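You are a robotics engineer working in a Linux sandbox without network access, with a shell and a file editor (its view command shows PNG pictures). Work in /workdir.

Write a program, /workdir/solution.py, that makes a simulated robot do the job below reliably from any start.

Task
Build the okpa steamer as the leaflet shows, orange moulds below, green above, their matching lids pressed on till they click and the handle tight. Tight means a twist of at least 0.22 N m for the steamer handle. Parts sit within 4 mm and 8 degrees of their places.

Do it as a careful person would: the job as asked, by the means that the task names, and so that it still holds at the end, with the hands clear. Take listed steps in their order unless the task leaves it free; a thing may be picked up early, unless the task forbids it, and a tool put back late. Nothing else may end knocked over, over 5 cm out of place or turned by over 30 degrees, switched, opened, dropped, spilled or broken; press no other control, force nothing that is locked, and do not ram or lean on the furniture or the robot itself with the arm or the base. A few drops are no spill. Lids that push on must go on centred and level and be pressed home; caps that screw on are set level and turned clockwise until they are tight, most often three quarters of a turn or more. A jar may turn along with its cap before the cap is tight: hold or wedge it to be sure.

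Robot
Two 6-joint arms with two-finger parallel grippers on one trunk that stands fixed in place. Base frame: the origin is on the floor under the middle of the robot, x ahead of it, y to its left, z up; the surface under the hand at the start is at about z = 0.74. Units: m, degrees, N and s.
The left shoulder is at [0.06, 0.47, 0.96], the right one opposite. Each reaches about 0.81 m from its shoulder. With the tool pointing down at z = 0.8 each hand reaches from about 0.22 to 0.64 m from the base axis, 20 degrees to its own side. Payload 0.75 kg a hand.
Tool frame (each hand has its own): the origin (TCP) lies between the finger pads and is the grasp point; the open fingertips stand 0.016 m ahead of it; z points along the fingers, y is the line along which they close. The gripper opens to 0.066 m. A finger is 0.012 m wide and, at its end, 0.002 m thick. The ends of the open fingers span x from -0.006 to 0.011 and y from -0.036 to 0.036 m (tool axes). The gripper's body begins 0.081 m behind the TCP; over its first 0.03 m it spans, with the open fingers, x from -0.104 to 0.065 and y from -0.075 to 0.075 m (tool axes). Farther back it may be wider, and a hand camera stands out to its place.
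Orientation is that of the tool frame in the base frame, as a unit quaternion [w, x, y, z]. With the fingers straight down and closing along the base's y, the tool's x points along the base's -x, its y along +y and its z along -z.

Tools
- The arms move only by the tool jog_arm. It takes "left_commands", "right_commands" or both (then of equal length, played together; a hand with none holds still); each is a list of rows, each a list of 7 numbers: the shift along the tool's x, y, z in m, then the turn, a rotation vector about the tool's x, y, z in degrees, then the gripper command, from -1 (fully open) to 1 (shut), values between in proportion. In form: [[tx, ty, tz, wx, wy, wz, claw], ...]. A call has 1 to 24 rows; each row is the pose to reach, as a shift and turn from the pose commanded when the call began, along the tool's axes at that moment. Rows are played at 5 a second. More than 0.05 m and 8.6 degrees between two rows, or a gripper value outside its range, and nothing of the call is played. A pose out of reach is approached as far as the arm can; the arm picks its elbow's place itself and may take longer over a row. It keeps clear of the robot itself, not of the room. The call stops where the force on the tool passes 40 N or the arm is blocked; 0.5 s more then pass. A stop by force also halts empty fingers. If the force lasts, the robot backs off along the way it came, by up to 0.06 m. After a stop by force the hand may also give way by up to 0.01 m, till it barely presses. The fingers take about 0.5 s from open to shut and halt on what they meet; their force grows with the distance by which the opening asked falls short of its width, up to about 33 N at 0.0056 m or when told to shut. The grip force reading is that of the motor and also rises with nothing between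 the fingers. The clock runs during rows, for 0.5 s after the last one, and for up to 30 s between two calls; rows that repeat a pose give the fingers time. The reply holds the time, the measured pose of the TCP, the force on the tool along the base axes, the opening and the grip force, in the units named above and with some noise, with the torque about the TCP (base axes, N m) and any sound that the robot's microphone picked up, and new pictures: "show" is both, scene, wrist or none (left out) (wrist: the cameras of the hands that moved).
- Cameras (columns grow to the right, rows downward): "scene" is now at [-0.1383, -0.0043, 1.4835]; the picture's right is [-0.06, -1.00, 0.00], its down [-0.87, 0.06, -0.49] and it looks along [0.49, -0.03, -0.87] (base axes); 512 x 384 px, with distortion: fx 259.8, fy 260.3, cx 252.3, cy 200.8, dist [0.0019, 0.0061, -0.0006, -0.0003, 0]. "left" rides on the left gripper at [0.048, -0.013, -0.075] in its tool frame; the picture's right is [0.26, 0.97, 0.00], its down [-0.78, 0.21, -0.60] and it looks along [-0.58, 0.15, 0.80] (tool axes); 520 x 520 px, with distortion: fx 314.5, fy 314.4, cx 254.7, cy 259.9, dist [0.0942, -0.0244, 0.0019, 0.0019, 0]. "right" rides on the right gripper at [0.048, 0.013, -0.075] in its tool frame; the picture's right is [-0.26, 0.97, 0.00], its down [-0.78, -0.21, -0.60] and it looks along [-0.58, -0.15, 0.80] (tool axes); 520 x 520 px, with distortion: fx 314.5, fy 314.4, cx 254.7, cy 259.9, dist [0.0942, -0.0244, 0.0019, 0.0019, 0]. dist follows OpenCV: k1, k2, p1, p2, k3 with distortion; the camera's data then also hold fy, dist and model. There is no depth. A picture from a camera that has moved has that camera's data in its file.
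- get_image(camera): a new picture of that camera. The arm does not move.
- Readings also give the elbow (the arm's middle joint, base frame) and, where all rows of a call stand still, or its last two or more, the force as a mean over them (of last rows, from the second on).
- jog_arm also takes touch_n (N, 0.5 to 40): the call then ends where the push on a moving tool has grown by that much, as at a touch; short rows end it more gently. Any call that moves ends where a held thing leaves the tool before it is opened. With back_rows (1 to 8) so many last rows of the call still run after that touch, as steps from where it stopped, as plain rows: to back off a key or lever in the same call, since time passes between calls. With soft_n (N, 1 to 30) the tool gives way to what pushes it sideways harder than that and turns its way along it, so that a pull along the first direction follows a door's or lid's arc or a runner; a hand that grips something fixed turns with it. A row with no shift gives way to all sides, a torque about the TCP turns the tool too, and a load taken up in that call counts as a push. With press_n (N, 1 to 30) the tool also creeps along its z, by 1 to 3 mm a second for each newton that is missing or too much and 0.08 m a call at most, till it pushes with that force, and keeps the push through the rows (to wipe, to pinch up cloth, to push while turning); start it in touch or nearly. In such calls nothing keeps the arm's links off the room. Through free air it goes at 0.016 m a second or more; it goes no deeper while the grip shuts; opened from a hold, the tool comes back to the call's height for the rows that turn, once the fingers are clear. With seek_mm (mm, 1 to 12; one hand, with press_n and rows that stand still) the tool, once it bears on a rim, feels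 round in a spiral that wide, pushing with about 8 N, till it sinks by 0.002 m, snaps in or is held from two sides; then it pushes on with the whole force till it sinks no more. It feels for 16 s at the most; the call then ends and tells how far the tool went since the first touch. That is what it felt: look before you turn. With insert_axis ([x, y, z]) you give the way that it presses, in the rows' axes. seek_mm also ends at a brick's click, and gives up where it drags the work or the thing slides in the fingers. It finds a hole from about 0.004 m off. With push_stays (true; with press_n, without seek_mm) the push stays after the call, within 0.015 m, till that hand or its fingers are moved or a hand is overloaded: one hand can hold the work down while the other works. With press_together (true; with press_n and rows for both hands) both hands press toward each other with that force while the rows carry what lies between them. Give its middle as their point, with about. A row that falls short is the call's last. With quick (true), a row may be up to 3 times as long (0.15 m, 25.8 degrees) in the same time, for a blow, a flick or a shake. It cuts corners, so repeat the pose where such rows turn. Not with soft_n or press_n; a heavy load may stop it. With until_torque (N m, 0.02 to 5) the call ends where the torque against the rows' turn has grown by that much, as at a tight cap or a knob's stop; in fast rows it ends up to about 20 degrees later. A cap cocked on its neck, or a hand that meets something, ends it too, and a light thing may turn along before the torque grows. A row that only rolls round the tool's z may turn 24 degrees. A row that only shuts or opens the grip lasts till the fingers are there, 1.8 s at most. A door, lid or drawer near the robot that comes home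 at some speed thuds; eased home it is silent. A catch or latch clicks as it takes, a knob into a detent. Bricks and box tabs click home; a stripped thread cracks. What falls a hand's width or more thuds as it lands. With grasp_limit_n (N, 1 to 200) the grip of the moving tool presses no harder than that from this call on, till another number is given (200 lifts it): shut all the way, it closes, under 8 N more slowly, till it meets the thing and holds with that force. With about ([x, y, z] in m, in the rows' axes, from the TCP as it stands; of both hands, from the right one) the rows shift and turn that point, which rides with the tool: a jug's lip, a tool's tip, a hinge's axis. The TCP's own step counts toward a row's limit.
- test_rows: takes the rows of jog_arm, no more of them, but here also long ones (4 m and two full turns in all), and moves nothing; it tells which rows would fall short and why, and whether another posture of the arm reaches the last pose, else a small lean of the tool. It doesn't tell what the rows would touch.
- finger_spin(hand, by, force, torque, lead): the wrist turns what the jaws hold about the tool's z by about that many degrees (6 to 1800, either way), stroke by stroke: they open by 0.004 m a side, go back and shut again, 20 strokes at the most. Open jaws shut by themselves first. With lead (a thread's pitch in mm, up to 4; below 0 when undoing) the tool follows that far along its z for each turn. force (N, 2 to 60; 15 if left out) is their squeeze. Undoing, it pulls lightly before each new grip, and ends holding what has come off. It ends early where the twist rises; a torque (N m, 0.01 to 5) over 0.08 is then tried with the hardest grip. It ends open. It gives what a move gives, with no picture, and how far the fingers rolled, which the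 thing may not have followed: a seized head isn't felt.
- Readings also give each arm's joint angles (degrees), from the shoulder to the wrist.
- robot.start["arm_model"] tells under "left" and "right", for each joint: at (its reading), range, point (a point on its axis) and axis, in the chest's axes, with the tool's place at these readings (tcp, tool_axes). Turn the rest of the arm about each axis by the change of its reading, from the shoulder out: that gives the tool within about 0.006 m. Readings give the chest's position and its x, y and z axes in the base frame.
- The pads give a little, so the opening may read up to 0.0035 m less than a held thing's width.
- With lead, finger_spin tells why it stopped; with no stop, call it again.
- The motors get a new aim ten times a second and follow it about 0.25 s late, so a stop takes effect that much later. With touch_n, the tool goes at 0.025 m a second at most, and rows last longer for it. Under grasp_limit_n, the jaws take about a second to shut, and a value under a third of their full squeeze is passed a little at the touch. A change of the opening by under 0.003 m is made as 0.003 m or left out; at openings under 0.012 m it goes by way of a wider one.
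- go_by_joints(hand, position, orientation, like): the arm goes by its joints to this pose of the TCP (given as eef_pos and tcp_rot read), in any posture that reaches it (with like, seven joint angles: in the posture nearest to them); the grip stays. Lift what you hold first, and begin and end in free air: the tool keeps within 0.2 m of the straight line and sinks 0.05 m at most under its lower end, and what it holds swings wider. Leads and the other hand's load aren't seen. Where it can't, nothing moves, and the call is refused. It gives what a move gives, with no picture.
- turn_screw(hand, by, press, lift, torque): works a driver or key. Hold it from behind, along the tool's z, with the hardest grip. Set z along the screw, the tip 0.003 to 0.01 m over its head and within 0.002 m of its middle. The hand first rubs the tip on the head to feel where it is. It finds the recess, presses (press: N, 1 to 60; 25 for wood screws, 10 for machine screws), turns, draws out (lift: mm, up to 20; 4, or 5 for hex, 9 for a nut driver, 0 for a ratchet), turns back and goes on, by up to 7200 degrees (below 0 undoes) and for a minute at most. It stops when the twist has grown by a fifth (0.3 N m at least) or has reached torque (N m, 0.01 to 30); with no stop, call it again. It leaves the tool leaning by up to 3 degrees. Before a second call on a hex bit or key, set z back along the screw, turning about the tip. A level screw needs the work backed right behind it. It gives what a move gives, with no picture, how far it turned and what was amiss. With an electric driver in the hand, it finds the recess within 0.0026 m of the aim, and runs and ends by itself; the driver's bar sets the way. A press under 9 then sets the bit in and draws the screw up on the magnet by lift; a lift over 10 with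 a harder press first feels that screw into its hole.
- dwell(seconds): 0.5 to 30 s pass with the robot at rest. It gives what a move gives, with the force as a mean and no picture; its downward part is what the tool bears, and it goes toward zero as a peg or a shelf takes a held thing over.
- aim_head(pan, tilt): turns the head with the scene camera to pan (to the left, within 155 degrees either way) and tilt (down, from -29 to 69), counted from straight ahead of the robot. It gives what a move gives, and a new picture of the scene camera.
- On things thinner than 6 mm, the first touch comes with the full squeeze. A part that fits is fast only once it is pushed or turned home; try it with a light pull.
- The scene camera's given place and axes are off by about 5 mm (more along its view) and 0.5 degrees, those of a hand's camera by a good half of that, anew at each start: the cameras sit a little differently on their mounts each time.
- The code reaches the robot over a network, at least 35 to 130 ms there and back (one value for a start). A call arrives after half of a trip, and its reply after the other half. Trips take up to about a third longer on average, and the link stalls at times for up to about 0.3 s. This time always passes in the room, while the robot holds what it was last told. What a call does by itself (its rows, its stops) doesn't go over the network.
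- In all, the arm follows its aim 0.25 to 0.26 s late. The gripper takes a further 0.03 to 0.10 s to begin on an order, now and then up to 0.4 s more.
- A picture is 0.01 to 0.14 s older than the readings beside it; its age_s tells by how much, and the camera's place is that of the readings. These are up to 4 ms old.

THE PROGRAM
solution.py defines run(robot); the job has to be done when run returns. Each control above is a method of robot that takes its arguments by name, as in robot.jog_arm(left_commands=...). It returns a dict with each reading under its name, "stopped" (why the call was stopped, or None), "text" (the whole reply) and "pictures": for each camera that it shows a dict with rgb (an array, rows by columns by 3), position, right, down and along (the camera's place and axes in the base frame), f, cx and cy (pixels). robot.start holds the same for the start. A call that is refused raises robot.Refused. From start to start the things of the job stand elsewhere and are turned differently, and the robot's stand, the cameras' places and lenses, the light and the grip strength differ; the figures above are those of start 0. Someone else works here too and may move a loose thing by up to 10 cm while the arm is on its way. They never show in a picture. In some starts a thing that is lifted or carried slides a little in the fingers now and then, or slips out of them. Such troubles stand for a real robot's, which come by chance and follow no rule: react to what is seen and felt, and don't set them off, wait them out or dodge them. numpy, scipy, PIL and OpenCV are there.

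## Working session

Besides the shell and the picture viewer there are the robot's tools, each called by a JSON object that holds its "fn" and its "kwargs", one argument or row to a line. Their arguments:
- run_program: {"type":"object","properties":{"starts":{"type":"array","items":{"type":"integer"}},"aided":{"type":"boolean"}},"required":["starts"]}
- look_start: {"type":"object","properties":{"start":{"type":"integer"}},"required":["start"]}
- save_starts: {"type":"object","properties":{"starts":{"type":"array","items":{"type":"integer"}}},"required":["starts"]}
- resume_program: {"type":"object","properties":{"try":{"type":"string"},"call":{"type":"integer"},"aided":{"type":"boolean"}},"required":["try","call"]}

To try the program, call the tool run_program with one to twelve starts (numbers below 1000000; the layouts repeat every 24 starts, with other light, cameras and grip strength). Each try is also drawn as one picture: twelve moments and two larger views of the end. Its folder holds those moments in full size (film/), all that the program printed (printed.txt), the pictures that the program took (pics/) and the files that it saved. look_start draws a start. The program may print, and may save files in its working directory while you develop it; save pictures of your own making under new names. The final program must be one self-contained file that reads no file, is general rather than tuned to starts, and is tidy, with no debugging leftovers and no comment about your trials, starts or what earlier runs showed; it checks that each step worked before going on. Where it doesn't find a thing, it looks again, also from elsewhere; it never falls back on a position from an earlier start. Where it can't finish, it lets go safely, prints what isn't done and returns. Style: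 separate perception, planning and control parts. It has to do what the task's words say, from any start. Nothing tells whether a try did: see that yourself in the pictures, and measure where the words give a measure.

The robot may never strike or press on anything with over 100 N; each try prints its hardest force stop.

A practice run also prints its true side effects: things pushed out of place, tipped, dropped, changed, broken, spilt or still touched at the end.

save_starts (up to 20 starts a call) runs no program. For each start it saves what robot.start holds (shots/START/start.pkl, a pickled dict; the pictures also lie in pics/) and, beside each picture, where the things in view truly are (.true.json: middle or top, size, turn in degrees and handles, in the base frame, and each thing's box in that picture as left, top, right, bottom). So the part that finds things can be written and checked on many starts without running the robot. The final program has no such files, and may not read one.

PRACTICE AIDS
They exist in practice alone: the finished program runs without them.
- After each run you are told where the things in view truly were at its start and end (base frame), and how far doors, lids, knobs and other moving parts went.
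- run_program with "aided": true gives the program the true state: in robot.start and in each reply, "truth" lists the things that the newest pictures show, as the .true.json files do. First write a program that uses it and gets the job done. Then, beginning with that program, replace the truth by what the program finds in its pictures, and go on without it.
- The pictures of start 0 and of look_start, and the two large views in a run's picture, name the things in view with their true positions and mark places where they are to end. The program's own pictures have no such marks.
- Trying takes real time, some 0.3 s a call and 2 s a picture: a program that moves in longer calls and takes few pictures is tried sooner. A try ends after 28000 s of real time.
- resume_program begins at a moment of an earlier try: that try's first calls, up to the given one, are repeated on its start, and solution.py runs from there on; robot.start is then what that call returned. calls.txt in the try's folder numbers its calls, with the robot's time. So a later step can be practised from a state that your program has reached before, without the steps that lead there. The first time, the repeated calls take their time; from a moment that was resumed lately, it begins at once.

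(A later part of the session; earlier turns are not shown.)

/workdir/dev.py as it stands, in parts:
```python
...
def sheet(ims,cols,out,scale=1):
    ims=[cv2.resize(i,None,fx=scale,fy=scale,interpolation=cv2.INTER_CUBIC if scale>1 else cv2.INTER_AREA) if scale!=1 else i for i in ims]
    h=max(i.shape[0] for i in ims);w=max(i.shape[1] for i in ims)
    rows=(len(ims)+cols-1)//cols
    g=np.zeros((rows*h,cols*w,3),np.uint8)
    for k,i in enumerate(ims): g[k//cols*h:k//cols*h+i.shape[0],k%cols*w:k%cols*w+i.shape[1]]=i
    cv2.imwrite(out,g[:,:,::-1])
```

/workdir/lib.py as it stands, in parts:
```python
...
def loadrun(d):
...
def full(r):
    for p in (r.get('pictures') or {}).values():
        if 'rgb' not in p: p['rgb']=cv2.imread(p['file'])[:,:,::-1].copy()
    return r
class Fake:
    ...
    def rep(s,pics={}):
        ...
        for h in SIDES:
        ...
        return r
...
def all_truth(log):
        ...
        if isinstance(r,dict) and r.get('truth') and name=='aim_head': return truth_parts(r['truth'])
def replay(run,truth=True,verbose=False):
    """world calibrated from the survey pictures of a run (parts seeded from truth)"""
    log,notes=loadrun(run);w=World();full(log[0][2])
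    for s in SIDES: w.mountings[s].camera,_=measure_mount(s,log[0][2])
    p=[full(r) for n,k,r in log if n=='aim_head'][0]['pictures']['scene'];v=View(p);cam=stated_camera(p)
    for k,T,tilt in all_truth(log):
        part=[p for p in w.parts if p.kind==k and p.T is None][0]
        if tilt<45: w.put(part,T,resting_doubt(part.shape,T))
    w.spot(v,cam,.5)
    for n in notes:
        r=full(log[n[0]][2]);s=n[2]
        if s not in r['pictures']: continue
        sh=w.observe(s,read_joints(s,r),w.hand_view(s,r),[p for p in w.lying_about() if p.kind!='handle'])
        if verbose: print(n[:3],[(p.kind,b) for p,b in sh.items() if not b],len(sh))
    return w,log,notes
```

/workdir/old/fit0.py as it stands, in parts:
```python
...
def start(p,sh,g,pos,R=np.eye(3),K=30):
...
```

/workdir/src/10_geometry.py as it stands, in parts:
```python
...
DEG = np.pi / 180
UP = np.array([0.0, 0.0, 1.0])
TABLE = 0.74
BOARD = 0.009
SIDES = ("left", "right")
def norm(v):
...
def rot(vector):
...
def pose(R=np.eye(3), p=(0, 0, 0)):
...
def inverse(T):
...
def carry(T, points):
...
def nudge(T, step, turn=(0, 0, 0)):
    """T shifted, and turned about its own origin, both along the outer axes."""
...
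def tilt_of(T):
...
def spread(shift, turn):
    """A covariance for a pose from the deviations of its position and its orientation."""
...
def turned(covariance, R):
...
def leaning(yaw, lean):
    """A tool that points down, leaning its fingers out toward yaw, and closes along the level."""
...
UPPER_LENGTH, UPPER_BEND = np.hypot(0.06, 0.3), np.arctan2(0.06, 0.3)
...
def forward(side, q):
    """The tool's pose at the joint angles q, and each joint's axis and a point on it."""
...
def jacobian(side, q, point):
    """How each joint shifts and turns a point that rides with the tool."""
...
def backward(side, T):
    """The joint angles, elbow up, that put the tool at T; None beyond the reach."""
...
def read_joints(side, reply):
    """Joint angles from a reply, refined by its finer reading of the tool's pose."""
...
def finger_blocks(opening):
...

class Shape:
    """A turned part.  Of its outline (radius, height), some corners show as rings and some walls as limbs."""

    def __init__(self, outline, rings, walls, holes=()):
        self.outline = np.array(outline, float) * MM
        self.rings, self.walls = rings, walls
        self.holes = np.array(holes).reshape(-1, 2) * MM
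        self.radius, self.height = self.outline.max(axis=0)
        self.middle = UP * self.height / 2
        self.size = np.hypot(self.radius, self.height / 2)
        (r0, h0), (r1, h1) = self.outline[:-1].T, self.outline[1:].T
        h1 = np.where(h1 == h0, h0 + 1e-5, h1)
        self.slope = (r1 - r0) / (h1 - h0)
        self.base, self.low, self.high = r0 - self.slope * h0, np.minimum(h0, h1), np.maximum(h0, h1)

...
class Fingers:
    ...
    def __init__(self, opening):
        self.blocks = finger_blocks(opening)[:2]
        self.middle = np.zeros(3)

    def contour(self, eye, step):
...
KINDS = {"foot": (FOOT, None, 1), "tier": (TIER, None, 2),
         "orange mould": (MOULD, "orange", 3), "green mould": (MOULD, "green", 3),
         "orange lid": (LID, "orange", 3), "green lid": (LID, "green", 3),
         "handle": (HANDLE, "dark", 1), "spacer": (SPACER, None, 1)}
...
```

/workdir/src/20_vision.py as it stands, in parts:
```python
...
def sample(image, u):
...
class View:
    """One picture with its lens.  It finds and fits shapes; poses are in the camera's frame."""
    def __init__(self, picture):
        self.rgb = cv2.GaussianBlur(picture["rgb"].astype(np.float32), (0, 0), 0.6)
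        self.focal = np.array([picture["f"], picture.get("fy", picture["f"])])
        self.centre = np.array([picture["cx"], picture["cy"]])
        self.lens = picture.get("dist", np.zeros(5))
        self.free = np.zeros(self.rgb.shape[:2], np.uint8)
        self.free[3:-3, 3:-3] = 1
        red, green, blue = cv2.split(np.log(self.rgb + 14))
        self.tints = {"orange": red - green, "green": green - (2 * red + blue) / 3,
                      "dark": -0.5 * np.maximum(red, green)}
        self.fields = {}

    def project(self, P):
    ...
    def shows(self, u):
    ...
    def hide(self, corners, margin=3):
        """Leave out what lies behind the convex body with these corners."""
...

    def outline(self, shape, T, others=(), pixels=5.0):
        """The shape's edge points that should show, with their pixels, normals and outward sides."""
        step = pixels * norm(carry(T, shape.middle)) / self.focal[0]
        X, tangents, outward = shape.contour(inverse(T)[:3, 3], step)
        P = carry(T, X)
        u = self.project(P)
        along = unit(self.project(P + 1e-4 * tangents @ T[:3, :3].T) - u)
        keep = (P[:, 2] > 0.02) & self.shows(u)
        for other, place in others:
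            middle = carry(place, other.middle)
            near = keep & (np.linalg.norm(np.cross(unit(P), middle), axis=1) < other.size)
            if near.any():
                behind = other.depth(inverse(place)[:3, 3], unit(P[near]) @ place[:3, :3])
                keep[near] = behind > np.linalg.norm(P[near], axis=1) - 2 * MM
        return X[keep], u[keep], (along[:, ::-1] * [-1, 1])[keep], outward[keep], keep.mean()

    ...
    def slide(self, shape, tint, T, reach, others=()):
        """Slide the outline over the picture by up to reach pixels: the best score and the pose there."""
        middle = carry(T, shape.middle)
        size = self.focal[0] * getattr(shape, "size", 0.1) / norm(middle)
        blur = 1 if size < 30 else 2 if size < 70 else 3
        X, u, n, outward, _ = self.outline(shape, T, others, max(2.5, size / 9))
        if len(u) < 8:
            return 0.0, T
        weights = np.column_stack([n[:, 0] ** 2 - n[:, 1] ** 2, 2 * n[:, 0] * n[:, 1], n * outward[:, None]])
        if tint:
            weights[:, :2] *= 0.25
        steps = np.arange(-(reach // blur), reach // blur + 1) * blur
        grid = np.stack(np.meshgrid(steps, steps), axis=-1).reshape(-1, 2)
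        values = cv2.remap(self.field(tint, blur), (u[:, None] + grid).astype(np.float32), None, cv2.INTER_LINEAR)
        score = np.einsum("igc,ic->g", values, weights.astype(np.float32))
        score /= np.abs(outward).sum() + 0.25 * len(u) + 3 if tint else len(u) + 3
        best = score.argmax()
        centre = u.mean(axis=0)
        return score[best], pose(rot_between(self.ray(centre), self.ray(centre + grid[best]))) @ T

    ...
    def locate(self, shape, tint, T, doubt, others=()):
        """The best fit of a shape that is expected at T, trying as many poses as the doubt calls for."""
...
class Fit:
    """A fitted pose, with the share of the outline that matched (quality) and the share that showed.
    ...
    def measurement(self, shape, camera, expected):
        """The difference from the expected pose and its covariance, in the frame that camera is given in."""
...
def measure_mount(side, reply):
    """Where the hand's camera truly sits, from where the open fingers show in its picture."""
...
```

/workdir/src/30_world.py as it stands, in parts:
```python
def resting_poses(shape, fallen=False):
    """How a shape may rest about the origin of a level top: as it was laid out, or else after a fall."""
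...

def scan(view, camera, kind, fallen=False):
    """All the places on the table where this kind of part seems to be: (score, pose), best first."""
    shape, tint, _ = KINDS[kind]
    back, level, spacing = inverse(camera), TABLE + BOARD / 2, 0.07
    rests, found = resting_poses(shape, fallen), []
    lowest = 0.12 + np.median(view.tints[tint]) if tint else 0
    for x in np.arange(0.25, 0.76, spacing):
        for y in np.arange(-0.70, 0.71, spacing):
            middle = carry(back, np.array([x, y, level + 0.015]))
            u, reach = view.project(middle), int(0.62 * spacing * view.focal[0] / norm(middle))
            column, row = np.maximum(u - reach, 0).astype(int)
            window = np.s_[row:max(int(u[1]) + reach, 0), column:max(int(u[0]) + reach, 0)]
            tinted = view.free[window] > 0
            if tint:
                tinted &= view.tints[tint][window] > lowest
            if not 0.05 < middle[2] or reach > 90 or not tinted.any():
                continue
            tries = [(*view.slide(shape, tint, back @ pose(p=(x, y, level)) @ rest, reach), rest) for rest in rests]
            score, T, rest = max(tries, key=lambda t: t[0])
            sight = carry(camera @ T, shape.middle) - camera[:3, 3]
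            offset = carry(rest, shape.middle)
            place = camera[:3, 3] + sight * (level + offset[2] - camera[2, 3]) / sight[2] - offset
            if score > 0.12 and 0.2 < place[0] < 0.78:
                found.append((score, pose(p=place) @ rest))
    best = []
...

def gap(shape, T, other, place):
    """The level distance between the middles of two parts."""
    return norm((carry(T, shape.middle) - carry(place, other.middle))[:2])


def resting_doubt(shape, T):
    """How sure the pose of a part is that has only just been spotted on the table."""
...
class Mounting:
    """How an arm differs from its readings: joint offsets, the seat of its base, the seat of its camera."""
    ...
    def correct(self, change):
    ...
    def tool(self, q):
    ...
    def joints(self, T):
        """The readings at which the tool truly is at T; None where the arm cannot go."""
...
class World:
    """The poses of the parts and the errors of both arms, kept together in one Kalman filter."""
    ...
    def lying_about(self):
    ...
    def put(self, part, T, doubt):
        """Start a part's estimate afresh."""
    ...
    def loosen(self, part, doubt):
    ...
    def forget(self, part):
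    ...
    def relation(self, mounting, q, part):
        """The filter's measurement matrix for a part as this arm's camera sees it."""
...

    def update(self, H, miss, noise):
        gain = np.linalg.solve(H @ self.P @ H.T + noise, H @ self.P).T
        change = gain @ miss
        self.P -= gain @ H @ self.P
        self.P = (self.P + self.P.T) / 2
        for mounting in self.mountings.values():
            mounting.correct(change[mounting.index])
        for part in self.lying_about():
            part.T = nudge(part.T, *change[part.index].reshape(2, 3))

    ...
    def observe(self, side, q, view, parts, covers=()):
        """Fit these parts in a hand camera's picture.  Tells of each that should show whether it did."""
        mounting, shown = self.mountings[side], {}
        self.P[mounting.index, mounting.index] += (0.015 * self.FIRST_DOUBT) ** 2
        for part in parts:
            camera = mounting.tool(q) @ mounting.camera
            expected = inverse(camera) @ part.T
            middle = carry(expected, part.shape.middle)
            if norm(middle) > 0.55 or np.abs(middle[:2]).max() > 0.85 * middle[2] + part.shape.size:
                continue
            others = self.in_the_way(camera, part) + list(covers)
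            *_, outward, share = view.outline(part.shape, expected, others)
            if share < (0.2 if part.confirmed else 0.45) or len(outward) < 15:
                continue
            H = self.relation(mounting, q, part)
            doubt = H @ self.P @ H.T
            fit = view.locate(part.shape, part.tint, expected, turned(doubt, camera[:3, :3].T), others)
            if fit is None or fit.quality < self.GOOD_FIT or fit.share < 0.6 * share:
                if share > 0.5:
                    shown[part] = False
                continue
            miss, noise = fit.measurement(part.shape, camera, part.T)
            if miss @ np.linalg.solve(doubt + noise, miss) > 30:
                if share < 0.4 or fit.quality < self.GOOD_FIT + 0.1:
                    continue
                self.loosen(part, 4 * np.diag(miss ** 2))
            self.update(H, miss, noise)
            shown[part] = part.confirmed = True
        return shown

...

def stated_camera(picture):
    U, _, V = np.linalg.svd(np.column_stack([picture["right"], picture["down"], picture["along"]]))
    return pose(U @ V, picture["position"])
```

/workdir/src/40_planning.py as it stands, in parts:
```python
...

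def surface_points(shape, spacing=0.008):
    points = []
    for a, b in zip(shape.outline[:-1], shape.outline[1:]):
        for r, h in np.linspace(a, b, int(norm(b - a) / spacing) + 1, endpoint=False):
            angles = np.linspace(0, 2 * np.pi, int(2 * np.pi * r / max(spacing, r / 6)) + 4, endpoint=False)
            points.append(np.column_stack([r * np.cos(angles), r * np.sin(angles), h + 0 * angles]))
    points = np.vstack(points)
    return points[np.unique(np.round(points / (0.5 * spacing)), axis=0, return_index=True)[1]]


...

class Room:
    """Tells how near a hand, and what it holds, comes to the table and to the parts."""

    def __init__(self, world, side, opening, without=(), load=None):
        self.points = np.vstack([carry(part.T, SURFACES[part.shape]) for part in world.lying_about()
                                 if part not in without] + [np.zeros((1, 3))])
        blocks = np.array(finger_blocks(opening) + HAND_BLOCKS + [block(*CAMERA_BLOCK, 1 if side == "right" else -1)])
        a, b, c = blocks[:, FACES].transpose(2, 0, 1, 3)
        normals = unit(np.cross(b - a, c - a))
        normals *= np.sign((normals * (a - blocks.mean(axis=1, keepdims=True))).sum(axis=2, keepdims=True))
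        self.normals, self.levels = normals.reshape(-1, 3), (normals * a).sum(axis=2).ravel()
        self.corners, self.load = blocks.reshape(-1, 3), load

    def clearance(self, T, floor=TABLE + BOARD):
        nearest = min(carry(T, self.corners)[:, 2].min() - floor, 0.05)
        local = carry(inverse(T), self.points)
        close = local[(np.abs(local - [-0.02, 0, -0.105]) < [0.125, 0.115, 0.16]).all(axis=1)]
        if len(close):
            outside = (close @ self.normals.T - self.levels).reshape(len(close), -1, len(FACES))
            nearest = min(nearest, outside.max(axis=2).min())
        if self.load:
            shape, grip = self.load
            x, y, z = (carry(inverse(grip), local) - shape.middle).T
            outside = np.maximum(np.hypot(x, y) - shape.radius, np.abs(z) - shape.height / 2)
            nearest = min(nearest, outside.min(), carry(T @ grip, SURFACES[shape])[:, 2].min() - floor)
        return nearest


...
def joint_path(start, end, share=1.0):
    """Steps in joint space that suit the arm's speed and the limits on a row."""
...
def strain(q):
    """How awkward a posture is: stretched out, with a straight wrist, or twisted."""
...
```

View /workdir/tmp/a.png

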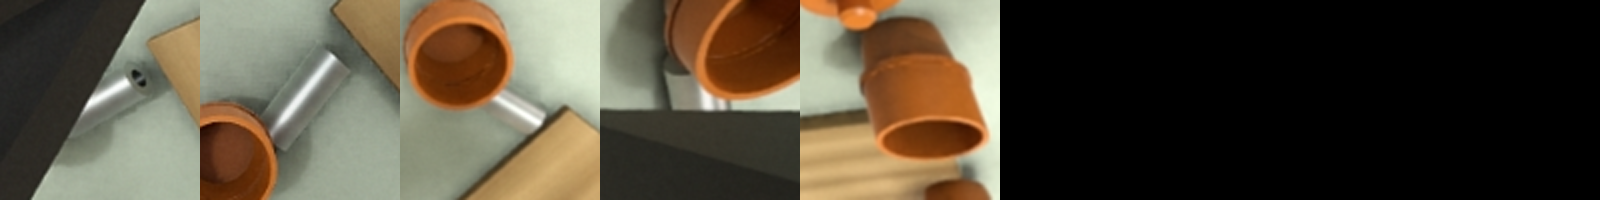

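```bash
cd /workdir; python - <<'EOF'
s=open('src/20_vision.py').read()
s=s.replace('''        self.fields = {}
''','''        self.blown = cv2.erode((self.rgb.min(axis=2) > 246).astype(np.float32), np.ones((3, 3)))
        self.fields = {}
''')
s=s.replace('''    def outline(self, shape, T, others=(), pixels=5.0):''','''    def outline(self, shape, T, others=(), pixels=5.0, whole=False):''')
s=s.replace('''        keep = (P[:, 2] > 0.02) & self.shows(u)''','''        keep = (P[:, 2] > 0.02) & (self.shows(u) | whole)''')
s=s.replace('''self.outline(shape, T, others, max(2.5, size / 9))''','''self.outline(shape, T, others, max(2.5, size / 9), whole=True)''')
s=s.replace('''        if tint:
            match = np.repeat(match, 1 + (outward != 0))
        covariance = np.linalg.inv(information + np.linalg.inv(spread(0.04, 30 * DEG)))
        return Fit(T, covariance @ (pull - information @ step), covariance, match.mean(), len(u), share)''','''        counts = 1.0 + (outward != 0) if tint else 1 - 0.7 * sample(self.blown, u[None])[0]
        covariance = np.linalg.inv(information + np.linalg.inv(spread(0.04, 30 * DEG)))
        remainder = covariance @ (pull - information @ step)
        return Fit(T, remainder, covariance, np.average(match, weights=counts), len(u), share)''')
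s=s.replace('''getattr(shape, "size", 0.1)''','shape.size')
open('src/20_vision.py','w').write(s)
s=open('src/10_geometry.py').read()
s=s.replace('''        self.middle = np.zeros(3)
''','''        self.middle, self.size = np.zeros(3), 0.1
''')
open('src/10_geometry.py','w').write(s)

s=open('src/30_world.py').read()
a=s.index("def scan(");b=s.index("def gap(")
s=s[:a]+'''def scan(view, camera, kind, rests, others=(), level=TABLE + BOARD / 2):
    """All the places at a level where this kind of part seems to rest: (score, pose), best first."""
    shape, tint, _ = KINDS[kind]
    back, spacing, found = inverse(camera), 0.07, []
    lowest = 0.12 + np.median(view.tints[tint]) if tint else 0
    for x in np.arange(0.25, 0.76, spacing):
        for y in np.arange(-0.70, 0.71, spacing):
            middle = carry(back, np.array([x, y, level + 0.015]))
            u, reach = view.project(middle), int(0.62 * spacing * view.focal[0] / norm(middle))
            column, row = np.maximum(u - reach, 0).astype(int)
            window = np.s_[row:max(int(u[1]) + reach, 0), column:max(int(u[0]) + reach, 0)]
            tinted = view.free[window] > 0
            if tint:
                tinted &= view.tints[tint][window] > lowest
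            if not 0.05 < middle[2] or reach > 90 or reach < 26 * (shape.size < 0.03) or not tinted.any():
                continue
            tries = [(*view.slide(shape, tint, back @ pose(p=(x, y, level)) @ rest, reach), rest) for rest in rests]
            score, T, rest = max(tries, key=lambda t: t[0])
            sight = carry(camera @ T, shape.middle) - camera[:3, 3]
            offset = carry(rest, shape.middle)
            place = camera[:3, 3] + sight * (level + offset[2] - camera[2, 3]) / sight[2] - offset
            if score > 0.12 and 0.2 < place[0] < 0.78:
                found.append((score, pose(p=place) @ rest))
    best, rated = [], []
    for _, T in sorted(found, key=lambda f: -f[0]):
        if len(best) < 10 and all(gap(shape, T, shape, other) > shape.radius for other in best):
            best.append(T)
    for T in best:
        score, slid = view.slide(shape, tint, back @ T, 4)
        fit = view.fit(shape, tint, slid, turned(resting_doubt(shape, T), back[:3, :3]), (4, 3, 2, 2), others)
        if fit and fit.share > 0.6:
            rated.append(((score + fit.quality) / 2, camera @ fit.T))
    return sorted(rated, key=lambda f: -f[0])


'''+s[b:]
a=s.index("    def update(self");b=s.index("def stated_camera")
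s=s[:a]+'''    def update(self, part, H, miss, noise):
        """Take in a measurement.  A part that is only a guess so far changes nothing but itself."""
        gain = np.linalg.solve(H @ self.P @ H.T + noise, H @ self.P).T
        if not part.confirmed:
            gain *= np.isin(np.arange(len(gain)), part.index)[:, None]
        change, kept = gain @ miss, np.eye(len(gain)) - gain @ H
        self.P = kept @ self.P @ kept.T + gain @ noise @ gain.T
        for mounting in self.mountings.values():
            mounting.correct(change[mounting.index])
        for other in self.lying_about():
            other.T = nudge(other.T, *change[other.index].reshape(2, 3))

    def in_the_way(self, camera, part=None):
        back = inverse(camera)
        return [(other.shape, back @ other.T) for other in self.lying_about() if other is not part]

    def observe(self, shot, parts, covers=()):
        """Fit these parts in a hand camera's picture.  Tells of each that should show whether it did."""
        mounting, shown = shot.mounting, {}
        self.P[mounting.index, mounting.index] += (0.015 * self.FIRST_DOUBT) ** 2
        for part in parts:
            camera = shot.camera
            expected = inverse(camera) @ part.T
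            middle = carry(expected, part.shape.middle)
            if norm(middle) > 0.55 or np.abs(middle[:2]).max() > 0.85 * middle[2] + part.shape.size:
                continue
            others = self.in_the_way(camera, part) + list(covers)
            *_, outward, share = shot.outline(part.shape, expected, others)
            if share < (0.2 if part.confirmed else 0.45) or len(outward) < 15:
                continue
            H = self.relation(mounting, shot.q, part)
            doubt = H @ self.P @ H.T
            fit = shot.locate(part.shape, part.tint, expected, turned(doubt, camera[:3, :3].T), others)
            if share > 0.5:
                shown[part] = False
            if fit is None or fit.quality < self.GOOD_FIT or fit.share < 0.6 * share:
                continue
            miss, noise = fit.measurement(part.shape, camera, part.T)
            if miss @ np.linalg.solve(doubt + noise, miss) > 30:
                if share < 0.4 or fit.quality < self.GOOD_FIT + 0.1 or not part.confirmed:
                    continue
                self.loosen(part, 4 * np.diag(miss ** 2))
            self.update(part, H, miss, noise)
            shown[part] = True
        return shown

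    def is_free(self, shape, T):
        return all(gap(shape, T, other.shape, other.T) > 0.75 * (shape.radius + other.shape.radius)
                   for other in self.lying_about())

    def missing(self, kind):
        return [part for part in self.parts if part.kind == kind and part.T is None]

    def spot(self, picture, kinds):
        """Search the scene camera's picture for large parts whose place is not known."""
        view, camera = View(picture), stated_camera(picture)
        for kind in filter(self.missing, kinds):
            shape = KINDS[kind][0]
            for score, T in scan(view, camera, kind, resting_poses(shape)):
                if score > 0.55 and self.missing(kind) and self.is_free(shape, T):
                    part = self.missing(kind)[0]
                    self.put(part, T, resting_doubt(shape, T))
                    part.confirmed = True

    def search(self, shots, kinds, fallen=False):
        """Search pictures of the hands' cameras for missing parts.  Other pictures must bear a find out."""
        for kind in kinds:
            shape, tried = KINDS[kind][0], []
            for shot in shots:
                if not self.missing(kind):
                    break
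                camera = shot.camera
                for score, T in scan(shot, camera, kind, resting_poses(shape, fallen), self.in_the_way(camera)):
                    new = all(gap(shape, T, shape, other) > 0.01 or score > best + 0.05 for best, other in tried)
                    if score > 0.5 and new and self.missing(kind) and self.is_free(shape, T):
                        tried.append((score, T))
                        self.try_out(self.missing(kind)[0], T, [shot] + [s for s in shots if s is not shot])

    def try_out(self, part, T, shots):
        self.put(part, T, resting_doubt(part.shape, T))
        votes = []
        for shot in shots:
            votes += self.observe(shot, [part]).values()
            if votes.count(False) > 1 + votes.count(True):
                break
        lowest = carry(part.T, part.shape.surface)[:, 2].min() - TABLE
        part.confirmed = sum(votes) >= max(2, 0.6 * len(votes)) and -0.006 < lowest < BOARD + 0.006
        if not part.confirmed:
            self.forget(part)


class Shot(View):
    """A picture of a hand's camera, with the posture in which it was taken."""

    def __init__(self, mounting, reply):
        super().__init__(reply["pictures"][mounting.side])
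        self.mounting, self.q = mounting, read_joints(mounting.side, reply)
        for corners in finger_blocks(reply[mounting.side + "_grip_width"]):
            self.hide(carry(inverse(mounting.camera), corners))

    @property
    def camera(self):
        return self.mounting.tool(self.q) @ self.mounting.camera


'''+s[b:]
open('src/30_world.py','w').write(s)

s=open('src/40_planning.py').read()
a=s.index("def surface_points");b=s.index("class Room")
s=s[:a]+s[b:]
s=s.replace("SURFACES[part.shape]","part.shape.surface").replace("SURFACES[shape]","shape.surface")
open('src/40_planning.py','w').write(s)
s=open('src/10_geometry.py').read()
s=s.replace('''class Shape:
''','''def surface_points(outline, spacing=0.008):
    points = []
    for a, b in zip(outline[:-1], outline[1:]):
        for r, h in np.linspace(a, b, int(norm(b - a) / spacing) + 1, endpoint=False):
            angles = np.linspace(0, 2 * np.pi, int(2 * np.pi * r / max(spacing, r / 6)) + 4, endpoint=False)
            points.append(np.column_stack([r * np.cos(angles), r * np.sin(angles), h + 0 * angles]))
    points = np.vstack(points)
    return points[np.unique(np.round(points / (0.5 * spacing)), axis=0, return_index=True)[1]]


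class Shape:
''')
s=s.replace('''        self.middle = UP * self.height / 2
''','''        self.middle, self.surface = UP * self.height / 2, surface_points(self.outline)
''')
open('src/10_geometry.py','w').write(s)
s=open('lib.py').read()
s=s[:s.index("def replay")]
open('lib.py','w').write(s)
EOF
cat > t5.py <<'EOF'
from lib import *
from multiprocessing import Pool
def job(st):
    log,notes=loadrun('010_start%d'%st);w=World();full(log[0][2]);t0=time.process_time()
    for s in SIDES: w.mountings[s].camera,_=measure_mount(s,log[0][2])
    p=[full(r) for n,k,r in log if n=='aim_head'][0]['pictures']['scene']
    w.spot(p,['foot','tier']);shots=[]
    for n in notes:
        if n[1]!='view': continue
        shots.append(Shot(w.mountings[n[2]],full(log[n[0]][2])));w.observe(shots[-1],w.lying_about())
    ts=[time.process_time()-t0]
    for k in ['orange mould','green mould','orange lid','green lid','handle','spacer']:
        t=time.process_time();w.search(shots,[k]);ts.append(time.process_time()-t)
    t=time.process_time();w.search(shots,['spacer'],True);ts.append(time.process_time()-t)
    o='%d times %s '%(st,np.round(ts))
    tr=all_truth(log)
    for p in w.parts:
        if p.T is None: o+=' MISSING '+p.kind;continue
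        if p.kind=='handle': o+=' handle %s'%(p.middle.round(3));continue
        d,tilt=min((norm(carry(T,p.shape.middle)-p.middle),tl) for k,T,tl in tr if k==p.kind)
        o+=' %.0f'%(d*1000)+('(tilt %d/%d)'%(tilt_of(p.T)/DEG,tilt) if abs(tilt_of(p.T)/DEG-tilt)>4 else '')
    print(o,flush=True)
if __name__=='__main__':
    Pool(2).map(job,[int(a) for a in sys.argv[1:]],1)
EOF
time OMP_NUM_THREADS=1 OPENBLAS_NUM_THREADS=1 python t5.py 96 98 99 103
```

```text
98 times [ 5.  3.  3.  3.  2. 35.  8.  3.]  6 6 8 7 3 3 5 8 7 5 7 5 9 7 8 handle [ 0.38 -0.31  0.76] 426
96 times [ 6.  7.  3.  3.  4. 39.  2.  0.]  7 2 5 2 MISSING orange mould MISSING orange mould 4 6 6 2 1 3 11 7 MISSING green lid handle [ 0.32 -0.19  0.76] 2
99 times [ 5.  8.  3.  7.  3. 31.  2.  0.]  8 9 5 4 5 MISSING orange mould 8 8 MISSING green mould 7 8 MISSING orange lid 9 8 8 handle [ 0.4  -0.31  0.76] 5
103 times [ 6.  7.  5.  5.  2. 33.  1.  0.]  2 3 2 3 1 MISSING orange mould 3 3 2 95(tilt 7/0) 7 3 335(tilt 0/25) 2 5 handle [ 0.35 -0.13  0.76] 6
real	2m5.513s
user	4m2.164s
sys	0m2.068s
```

```bash
cd /workdir; cat > t6.py <<'EOF'
from lib import *
st=int(sys.argv[1])
log,notes=loadrun('010_start%d'%st);w=World();full(log[0][2])
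for s in SIDES: w.mountings[s].camera,_=measure_mount(s,log[0][2])
p=[full(r) for n,k,r in log if n=='aim_head'][0]['pictures']['scene']
w.spot(p,['foot','tier']);shots=[]
for n in notes:
    if n[1]!='view': continue
    shots.append(Shot(w.mountings[n[2]],full(log[n[0]][2])));w.observe(shots[-1],w.lying_about())
tr=all_truth(log)
oo=w.observe;ot=w.try_out;ol=Shot.locate;last=[]
def loc(s,*a):
    f=ol(s,*a);last.append('%d:%s'%(shots.index(s),'%.2f'%f.quality if f else None));return f
Shot.locate=loc
def ob(shot,parts):
    r=oo(shot,parts)
    if r: last.append('+' if list(r.values())[0] else '-')
    return r
w.observe=ob
def to(part,T,sh):
    last.clear();ot(part,T,sh)
    d,k,tl=min((norm(carry(Tt,KINDS[k][0].middle)-carry(T,part.shape.middle)),k,tl) for k,Tt,tl in tr)
    print(part.kind,T[:3,3].round(2),'near',k,int(d*1000),tl,part.confirmed,' '.join(last))
w.try_out=to
w.search(shots,sys.argv[2:])
for k,T,tl in tr:
    if k in sys.argv[2:]: print(k,T[:3,3],tl)
EOF
export OMP_NUM_THREADS=1 OPENBLAS_NUM_THREADS=1; (python t6.py 96 'orange mould' 'green mould' 'green lid' > tmp/o1 &  python t6.py 103 'orange mould' 'green mould' 'orange lid' 'green lid' > tmp/o2; wait); cat tmp/o1 tmp/o2
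```

```text
orange mould [0.32 0.26 0.75] near orange mould 2 0 True 2:0.74 + 14:0.78 +
orange mould [0.28 0.15 0.75] near orange mould 4 0 False 3:0.90 +
green mould [ 0.47 -0.21  0.74] near green mould 8 0 True 3:0.68 + 6:0.66 + 10:0.83 + 11:0.86 + 12:0.83 +
green mould [ 0.33 -0.44  0.75] near green mould 9 0 True 8:0.96 + 9:0.90 + 10:0.87 +
green mould [ 0.27 -0.35  0.75] near green mould 5 0 True 10:0.89 + 6:0.77 +
green lid [ 0.64 -0.2   0.75] near green lid 20 0 True 4:0.72 + 10:0.73 + 13:0.89 + 15:0.70 +
green lid [0.29 0.02 0.74] near green lid 5 0 True 3:0.83 + 11:0.73 + 14:0.82 +
green lid [ 0.29 -0.12  0.74] near green lid 6 0 False 11:0.90 +
orange mould [0.28 0.38 0.75] 0
orange mould [0.32 0.26 0.75] 0
orange mould [0.28 0.15 0.75] 0
green mould [ 0.34 -0.44  0.75] 0
green mould [ 0.28 -0.35  0.75] 0
green mould [ 0.47 -0.21  0.75] 0
green lid [ 0.29 -0.12  0.74] 0
green lid [0.29 0.02 0.74] 0
green lid [ 0.66 -0.21  0.74] 0
orange mould [0.39 0.24 0.74] near orange mould 6 0 True 2:0.51 - 3:0.66 + 11:0.79 + 14:0.75 +
orange mould [0.45 0.15 0.75] near orange mould 1 18 True 3:0.69 + 2:0.53 - 4:0.77 + 11:0.82 + 12:0.85 + 14:0.81 +
orange mould [0.33 0.12 0.74] near orange mould 4 0 False 11:0.83 + 3:0.33 -
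green mould [0.32 0.12 0.74] near orange mould 2 0 False 3:0.68 + 11:0.39 -
green mould [ 0.34 -0.04  0.74] near green mould 3 0 False 3:0.58 + 6:0.35 - 11:0.67 -
green mould [ 0.42 -0.51  0.74] near green mould 5 0 True 9:0.91 + 10:0.83 +
green mould [ 0.31 -0.44  0.74] near green mould 2 14 True 9:0.91 + 10:0.83 +
green mould [ 0.35 -0.3   0.74] near green lid 6 0 False 10:0.48 -
green mould [ 0.34 -0.04  0.74] near green mould 2 0 True 11:0.93 + 3:0.57 + 6:0.51 -
orange lid [0.33 0.12 0.74] near orange mould 12 0 True 3:0.78 + 11:0.58 +
orange lid [ 0.66 -0.07  0.74] near orange lid 8 0 True 3:0.61 + 4:0.72 + 12:0.75 + 13:0.73 + 14:0.71 + 15:0.67 +
orange lid [0.35 0.03 0.74] near orange lid 4 0 True 11:0.87 + 3:0.38 - 14:0.85 +
green lid [0.65 0.17 0.74] near orange lid 7 0 True 2:0.72 + 0:0.76 + 5:0.71 + 7:0.72 + 14:0.22 -
green lid [ 0.67 -0.18  0.74] near green lid 4 15 True 6:0.63 + 8:0.85 + 10:0.79 + 13:0.91 + 15:0.87 +
green lid [ 0.53 -0.15  0.75] near green lid 6 25 True 3:0.62 + 4:0.75 + 6:0.59 + 10:0.86 + 12:0.81 + 13:0.91 +
orange mould [0.33 0.12 0.74] 0
orange mould [0.39 0.25 0.75] 0
orange mould [0.45 0.15 0.74] 18
green mould [ 0.31 -0.44  0.74] 14
green mould [ 0.42 -0.51  0.74] 0
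green mould [ 0.34 -0.04  0.74] 0
orange lid [0.64 0.17 0.75] 0
orange lid [ 0.67 -0.07  0.74] 0
orange lid [0.35 0.04 0.74] 0
green lid [ 0.67 -0.17  0.74] 15
green lid [ 0.53 -0.14  0.75] 25
green lid [ 0.35 -0.29  0.75] 0
```

```bash
cd /workdir; cat > t9.py <<'EOF'
from lib import *
log,notes=loadrun('010_start103');ims=[]
for i in (2,3,4):
    n=notes[i];rep=full(log[n[0]][2]);ims.append(rep['pictures'][n[2]]['rgb'])
im=ims[1];v=View(full(log[notes[3][0]][2])['pictures']['left'])
r,g,b=cv2.split(np.log(v.rgb+14))
def sh(x): return np.dstack([np.clip(x*150+60,0,255)]*3).astype(np.uint8)
ims+=[sh(r-g),sh(g-(2*r+b)/3),sh(r-(2*g+b)/3)]
sheet(ims,3,'tmp/a.png')
EOF
python t9.py
```

```text
(no output)
```

View /workdir/tmp/a.png

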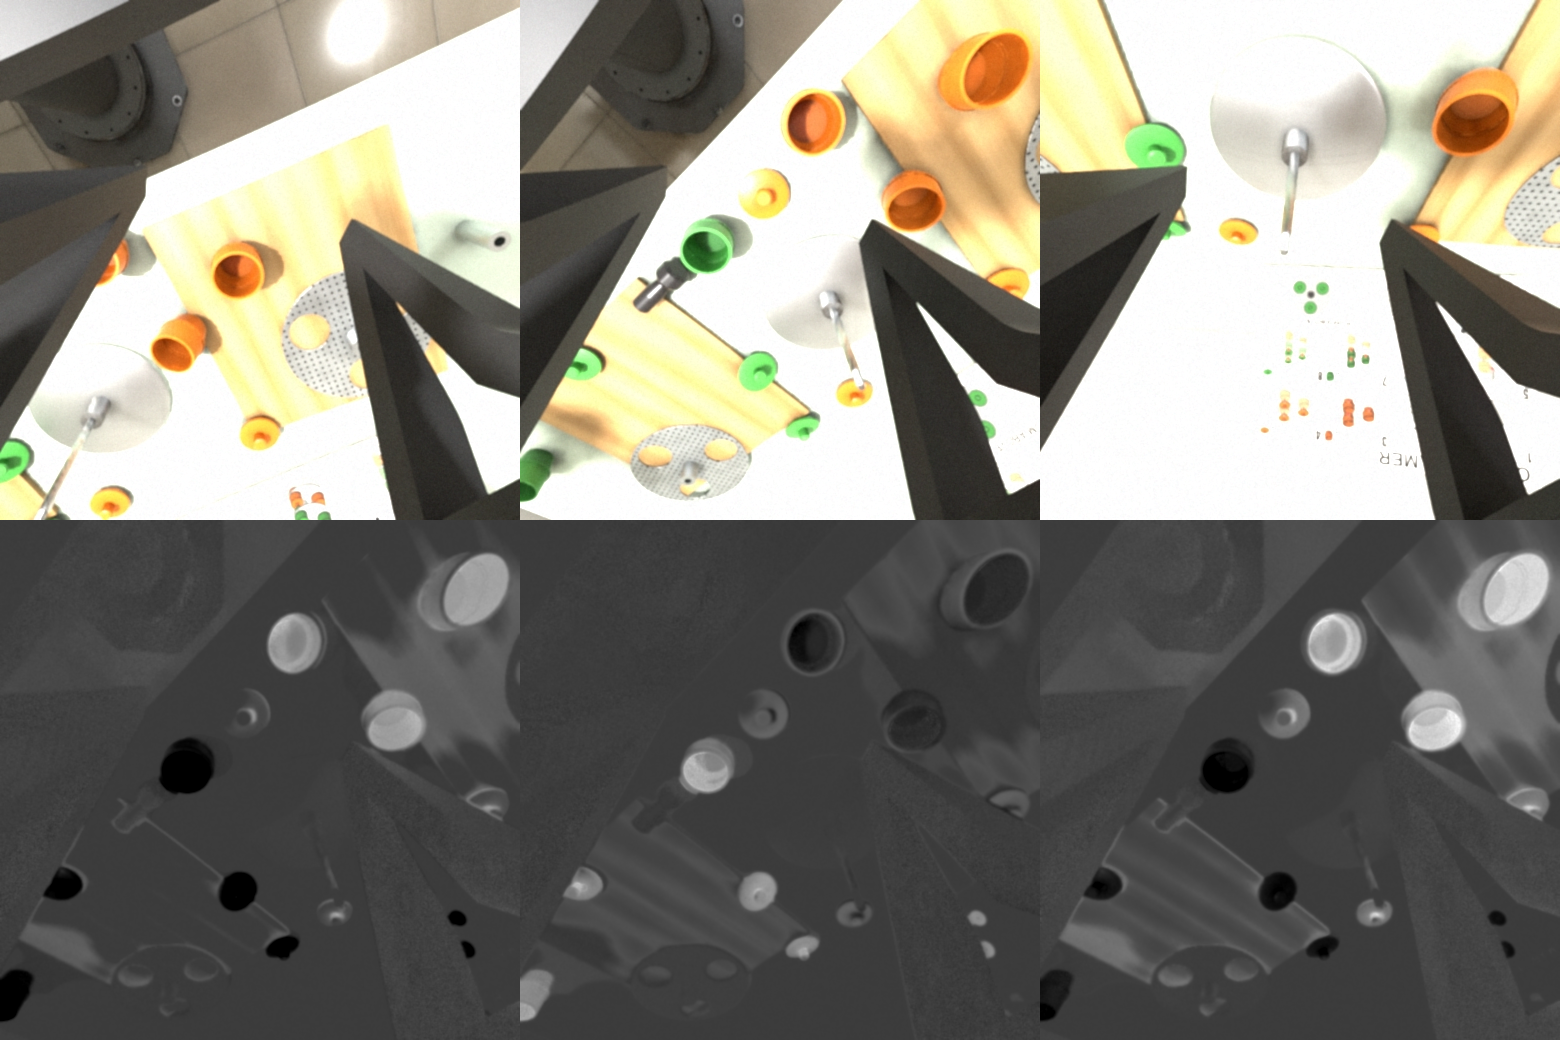

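```bash
cd /workdir; python - <<'EOF'
s=open('src/20_vision.py').read()
a=s.index("        self.tints = {");b=s.index("        self.blown")
s=s[:a]+'''        self.tints = {"orange": np.maximum(red - 0.6 * green - 0.4 * blue, 0),
                      "green": np.maximum(green - np.maximum(red, blue), 0), "dark": -0.5 * np.maximum(red, green)}
'''+s[b:]
open('src/20_vision.py','w').write(s)
EOF
cat > t9.py <<'EOF'
from lib import *
st=pickle.load(open('shots/0/start.pkl','rb'))
m=Mounting('left',None);v=Shot(m,st)
free=cv2.erode(v.free,np.ones((9,9)))
cells=np.array([(x,y,.765) for x in np.arange(.26,.71,.04) for y in np.arange(-.62,.63,.04)])
def cover(T):
    cam=T@m.camera;P=carry(inverse(cam),cells);d=np.linalg.norm(P,axis=1);ok=(P[:,2]>.1)&(d<.45)&((cam[2,3]-.765)/d>.5)
    for off in ((1,0),(-1,0),(0,1),(0,-1)):
        u=v.project(P+.026*np.r_[off,0]);x,y=np.clip(np.round(u),0,519).astype(int).T;ok&=free[y,x]>0
    return ok*np.clip((.52-d)/.17,0,1)
C=[]
for x in np.arange(.2,.66,.05):
  for y in np.arange(-.05,.66,.05):
    for z in (.96,1.0,1.04):
      for yaw in range(-90,61,15):
        for lean in range(-30,41,10):
            T=pose(leaning(yaw*DEG,lean*DEG),(x,y,z));q=m.joints(T)
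            if strain(q)<.7 and q[2]<140*DEG: C.append(((x,y,z,yaw,lean),q,cover(T)))
print(len(C))
mir=np.array([np.argmin(np.linalg.norm(cells-c*[1,-1,1],axis=1)) for c in cells])
A=np.array([c[2] for c in C]);Q=np.array([c[1] for c in C])
def util(t): return (1-np.exp(-t/1.0)).sum(-1)
for n in (6,7,8):
    ch=[]
    for it in range(n*4):
        if len(ch)==n: ch.pop(0)
        own=A[ch].sum(0) if ch else np.zeros(len(cells));tot=own+own[mir]
        u=util(tot+A+A[:,mir])+.3*util(own+A)
        if ch: u-=100*(np.abs(Q[:,None]-Q[ch]).max(2).min(1)<25*DEG)
        ch.append(int(u.argmax()))
    cnt=(A[ch]>0).sum(0);cnt=cnt+cnt[mir];print(n,np.bincount(cnt));
    for i in ch: print(np.round(C[i][0],2),(C[i][1]/DEG).round())
    if n==7: print('\n'.join(''.join(map(str,r)) for r in cnt.reshape(12,-1)))
EOF
python t9.py
```

```text
24155
6 [  2  50 230 100   2]
[  0.55   0.3    0.96 -90.   -20.  ] [-26.  42.  47.  18.  99.  66.]
[  0.45   0.35   1.   -15.   -30.  ] [-17.  32.  61.  -1. 118.  -2.]
[  0.3   0.1   1.  -90.  -30. ] [-63.  37.  51.  15. 118.  31.]
[  0.45   0.55   1.   -30.   -30.  ] [  4.  25.  72.  17. 108.  35.]
[  0.35   0.15   0.96 -15.   -20.  ] [-43.  28.  71.  -9.  98. -28.]
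[  0.45   0.45   1.    30.   -30.  ] [  4.  25.  72. -14. 110. -28.]
7 [  2  34 154 176  18]
[  0.5    0.35   1.   -75.   -30.  ] [-25.  33.  58.  24. 108.  54.]
[  0.45   0.35   1.   -15.   -30.  ] [-17.  32.  61.  -1. 118.  -2.]
[  0.3    0.15   1.   -75.   -30.  ] [-57.  28.  66.  10. 114.  19.]
[  0.45   0.55   1.   -30.   -30.  ] [  4.  25.  72.  17. 108.  35.]
[  0.35   0.15   0.96 -15.   -20.  ] [-43.  28.  71.  -9.  98. -28.]
[  0.45   0.45   1.    30.   -30.  ] [  4.  25.  72. -14. 110. -28.]
[  0.5    0.05   0.96 -60.    30.  ] [-41.  34.  65. -12.  54.  24.]
11112101222222233222222210121111
13333323333233233233233332333331
22232334333222222222233343323222
22223334312223222232221343332222
22323433221133222233112233432322
32232333433323322332333433323223
22333323312233433433221332333322
22333322222333233233322222333322
23334332233333233233333223343332
33334223234333344333343232243333
23333222223332322323332222233332
12332211112221222212221111223321
8 [  0   8 162 170  44]
[  0.55   0.4    1.   -90.   -30.  ] [-19.  34.  56.  29.  99.  73.]
[  0.45   0.35   1.   -15.   -30.  ] [-17.  32.  61.  -1. 118.  -2.]
[  0.3    0.45   1.   -75.   -30.  ] [-24. -10. 118.  23.  92.  48.]
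[  0.55   0.45   0.96 -45.   -20.  ] [ -7.  41.  48.  13. 106.  40.]
[  0.35   0.15   0.96 -15.   -20.  ] [-43.  28.  71.  -9.  98. -28.]
[  0.45   0.45   1.    30.   -30.  ] [  4.  25.  72. -14. 110. -28.]
[  0.5    0.05   0.96 -60.    30.  ] [-41.  34.  65. -12.  54.  24.]
[  0.3   0.1   1.  -75.  -20. ] [-59.  31.  58.   6. 110.  17.]
```

```bash
cd /workdir; sed -i 's/and q\[2\]<140\*DEG/and q[2]<140*DEG and q[4]<113*DEG and q[2]>52*DEG/; s/for n in (6,7,8)/for n in (8,)/; s/if n==7/if n==8/; s/range(n\*4)/range(n*8)/' t9.py; cat >> t9.py <<'EOF'
import itertools
h=backward('left',pose(leaning(-10*DEG,10*DEG),(0.30,0.46,1.02)))
best=min(itertools.permutations(ch),key=lambda p:sum(len(joint_path(a,b)) for a,b in zip([h]+list(Q[list(p)]),list(Q[list(p)])+[h])))
print([tuple(np.round(C[i][0],2).tolist()) for i in best],[len(joint_path(a,b)) for a,b in zip([h]+list(Q[list(best)]),list(Q[list(best)])+[h])])
EOF
python t9.py
```

```text
22898
8 [  0  30  82 166  92  14]
[  0.45   0.35   1.   -60.   -30.  ] [-25.  26.  69.  18. 109.  37.]
[  0.3    0.15   1.   -90.   -30.  ] [-60.  26.  70.  15. 110.  32.]
[  0.45   0.4    1.    15.   -30.  ] [ -5.  27.  68. -11. 113. -22.]
[  0.4    0.15   0.96 -15.   -20.  ] [-40.  37.  56.  -9. 105. -26.]
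[  0.4    0.35   1.   -30.   -30.  ] [-22.  21.  78.   4. 111.   9.]
[  0.55   0.45   1.   -90.   -30.  ] [-14.  31.  62.  29.  94.  77.]
[  0.4    0.15   0.96 -45.   -20.  ] [-43.  39.  52.   1. 109.   2.]
[  0.4    0.55   1.   -15.   -30.  ] [  7.  17.  84.  11. 107.  23.]
12233322221113222231112222333221
33333434222334333343322243433333
22323334333333333333333343332322
22333334444332222223344443333322
23422335434223322332243453322432
24333334544423244232444543333342
23433455545333422433354555433432
34443443445434322343454434434443
34443433334444333344443333434443
33433433344432333323444333433433
23432332343312244221334323323432
11111112133112222221133121111111
[(0.45, 0.4, 1.0, 15.0, -30.0), (0.4, 0.15, 0.96, -15.0, -20.0), (0.4, 0.15, 0.96, -45.0, -20.0), (0.3, 0.15, 1.0, -90.0, -30.0), (0.55, 0.45, 1.0, -90.0, -30.0), (0.45, 0.35, 1.0, -60.0, -30.0), (0.4, 0.35, 1.0, -30.0, -30.0), (0.4, 0.55, 1.0, -15.0, -30.0)] [33, 16, 6, 14, 17, 10, 7, 11, 27]
```

```bash
cd /workdir; cat >> lib.py <<'EOF'
def commands(log):
    """per call: commanded pose of each arm (dead reckoning)"""
    C={s:None for s in SIDES};out=[]
    for n,k,r in log:
        if isinstance(r,dict):
            if n=='go_by_joints':
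                w,x,y,z=k['orientation'];C[k['hand']]=pose(Rotation.from_quat([x,y,z,w]).as_matrix(),k['position'])
            if n=='jog_arm':
                for s in SIDES:
                    if s+'_commands' in k and C[s] is not None:
                        row=np.array(k[s+'_commands'][-1]);C[s]=C[s]@pose(rot(row[3:6]*DEG),row[:3])
                        if r['stopped']: C[s]=None
        out.append(dict(C))
    return out
EOF
cat > t9.py <<'EOF'
from lib import *
rows=[]
for st in range(96,108):
    log,notes=loadrun('010_start%d'%st);C=commands(log)
    for n in notes:
        i,s=n[0],n[2];r=log[i][2];q=read_joints(s,r);qc=backward(s,C[i][s])
        tau=jacobian(s,q,forward(s,q)[0][:3,3]).T@np.r_[r[s+'_ft_force'],r[s+'_ft_torque']]
        rows.append((st,s,q,qc,tau,n[4],n[3]))
q=np.array([r[2] for r in rows]);qc=np.array([r[3] for r in rows]);tau=np.array([r[4] for r in rows]);hd=np.array([r[5] for r in rows]);wanted=np.array([r[6] for r in rows])
ok=np.abs(q-qc).max(1)<4*DEG;print(ok.sum(),len(ok))
q,qc,tau,hd,wanted=q[ok],qc[ok],tau[ok],hd[ok],wanted[ok];who=np.array([r[0]*2+(r[1]=='left') for r in rows])[ok]
up,fo=np.sin(q[:,1]+UPPER_BEND),np.sin(q[:,1]+q[:,2])
G=np.array([np.cross(forward('left',x)[0][:3,2],-UP)@forward('left',x)[1].T for x in q]);Gx=np.array([np.cross(forward('left',x)[0][:3,0],-UP)@forward('left',x)[1].T for x in q])
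e=(q-qc)/DEG
for j in range(6):
    cols={0:[],1:[up,fo,G[:,1]],2:[fo,G[:,2]],3:[G[:,3],Gx[:,3]],4:[G[:,4],Gx[:,4]],5:[Gx[:,5]]}[j]
    A=np.column_stack([tau[:,j],np.ones(len(q))]+cols);x=np.linalg.lstsq(A,e[:,j],rcond=None)[0]
    print(j,'force model',x.round(3),'K',1/x[0]/DEG,'res',(e[:,j]-A@x).std().round(3),'of',e[:,j].std().round(2))
    A=np.column_stack([hd[:,j],np.ones(len(q))]+cols+[hd[:,j]*np.abs(c) for c in cols[:2]]);x=np.linalg.lstsq(A,e[:,j],rcond=None)[0];res=e[:,j]-A@x
    print('   heading model',x.round(3),'res',res.std().round(3),' miss',((q-wanted)[:,j]/DEG).std().round(3),'per-arm band',np.array([np.mean((res*hd[:,j])[who==k]) for k in np.unique(who)]).std().round(3),'offs',np.array([np.mean((res)[who==k]) for k in np.unique(who)]).std().round(3))
EOF
python t9.py
```

```text
238 239
0 force model [ 0.25 -0.01] K 229.57101222084933 res 0.278 of 0.3
   heading model [-0.27  0.  ] res 0.118  miss 0.154 per-arm band 0.047 offs 0.036
1 force model [-0.31  1.78  0.15 -0.81  0.97] K -183.96207963847795 res 0.524 of 0.65
   heading model [-0.05  0.29  0.89  0.35  0.21 -0.42 -0.4 ] res 0.174  miss 0.273 per-arm band 0.051 offs 0.068
2 force model [ 0.14 -0.2   0.68 -0.17] K 394.18462463085615 res 0.32 of 0.57
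   heading model [-0.35 -0.12  0.65 -0.08 -0.18  0.39] res 0.302  miss 0.382 per-arm band 0.104 offs 0.132
3 force model [-0.05  0.03  0.89 -0.09] K -1234.3792557833174 res 0.172 of 0.22
   heading model [-0.03  0.02  0.22 -0.1  -0.77  0.07] res 0.165  miss 0.256 per-arm band 0.042 offs 0.045
4 force model [-0.01  0.07  0.72  0.01] K -4529.638646965275 res 0.236 of 0.29
   heading model [-0.13 -0.03  0.62 -0.13  0.29 -0.01] res 0.225  miss 0.305 per-arm band 0.061 offs 0.093
5 force model [ 3.56 -0.03 -0.3 ] K 16.107373077342935 res 0.247 of 0.4
   heading model [-0.3  -0.03 -0.32 -0.61] res 0.24  miss 0.296 per-arm band 0.073 offs 0.082
```

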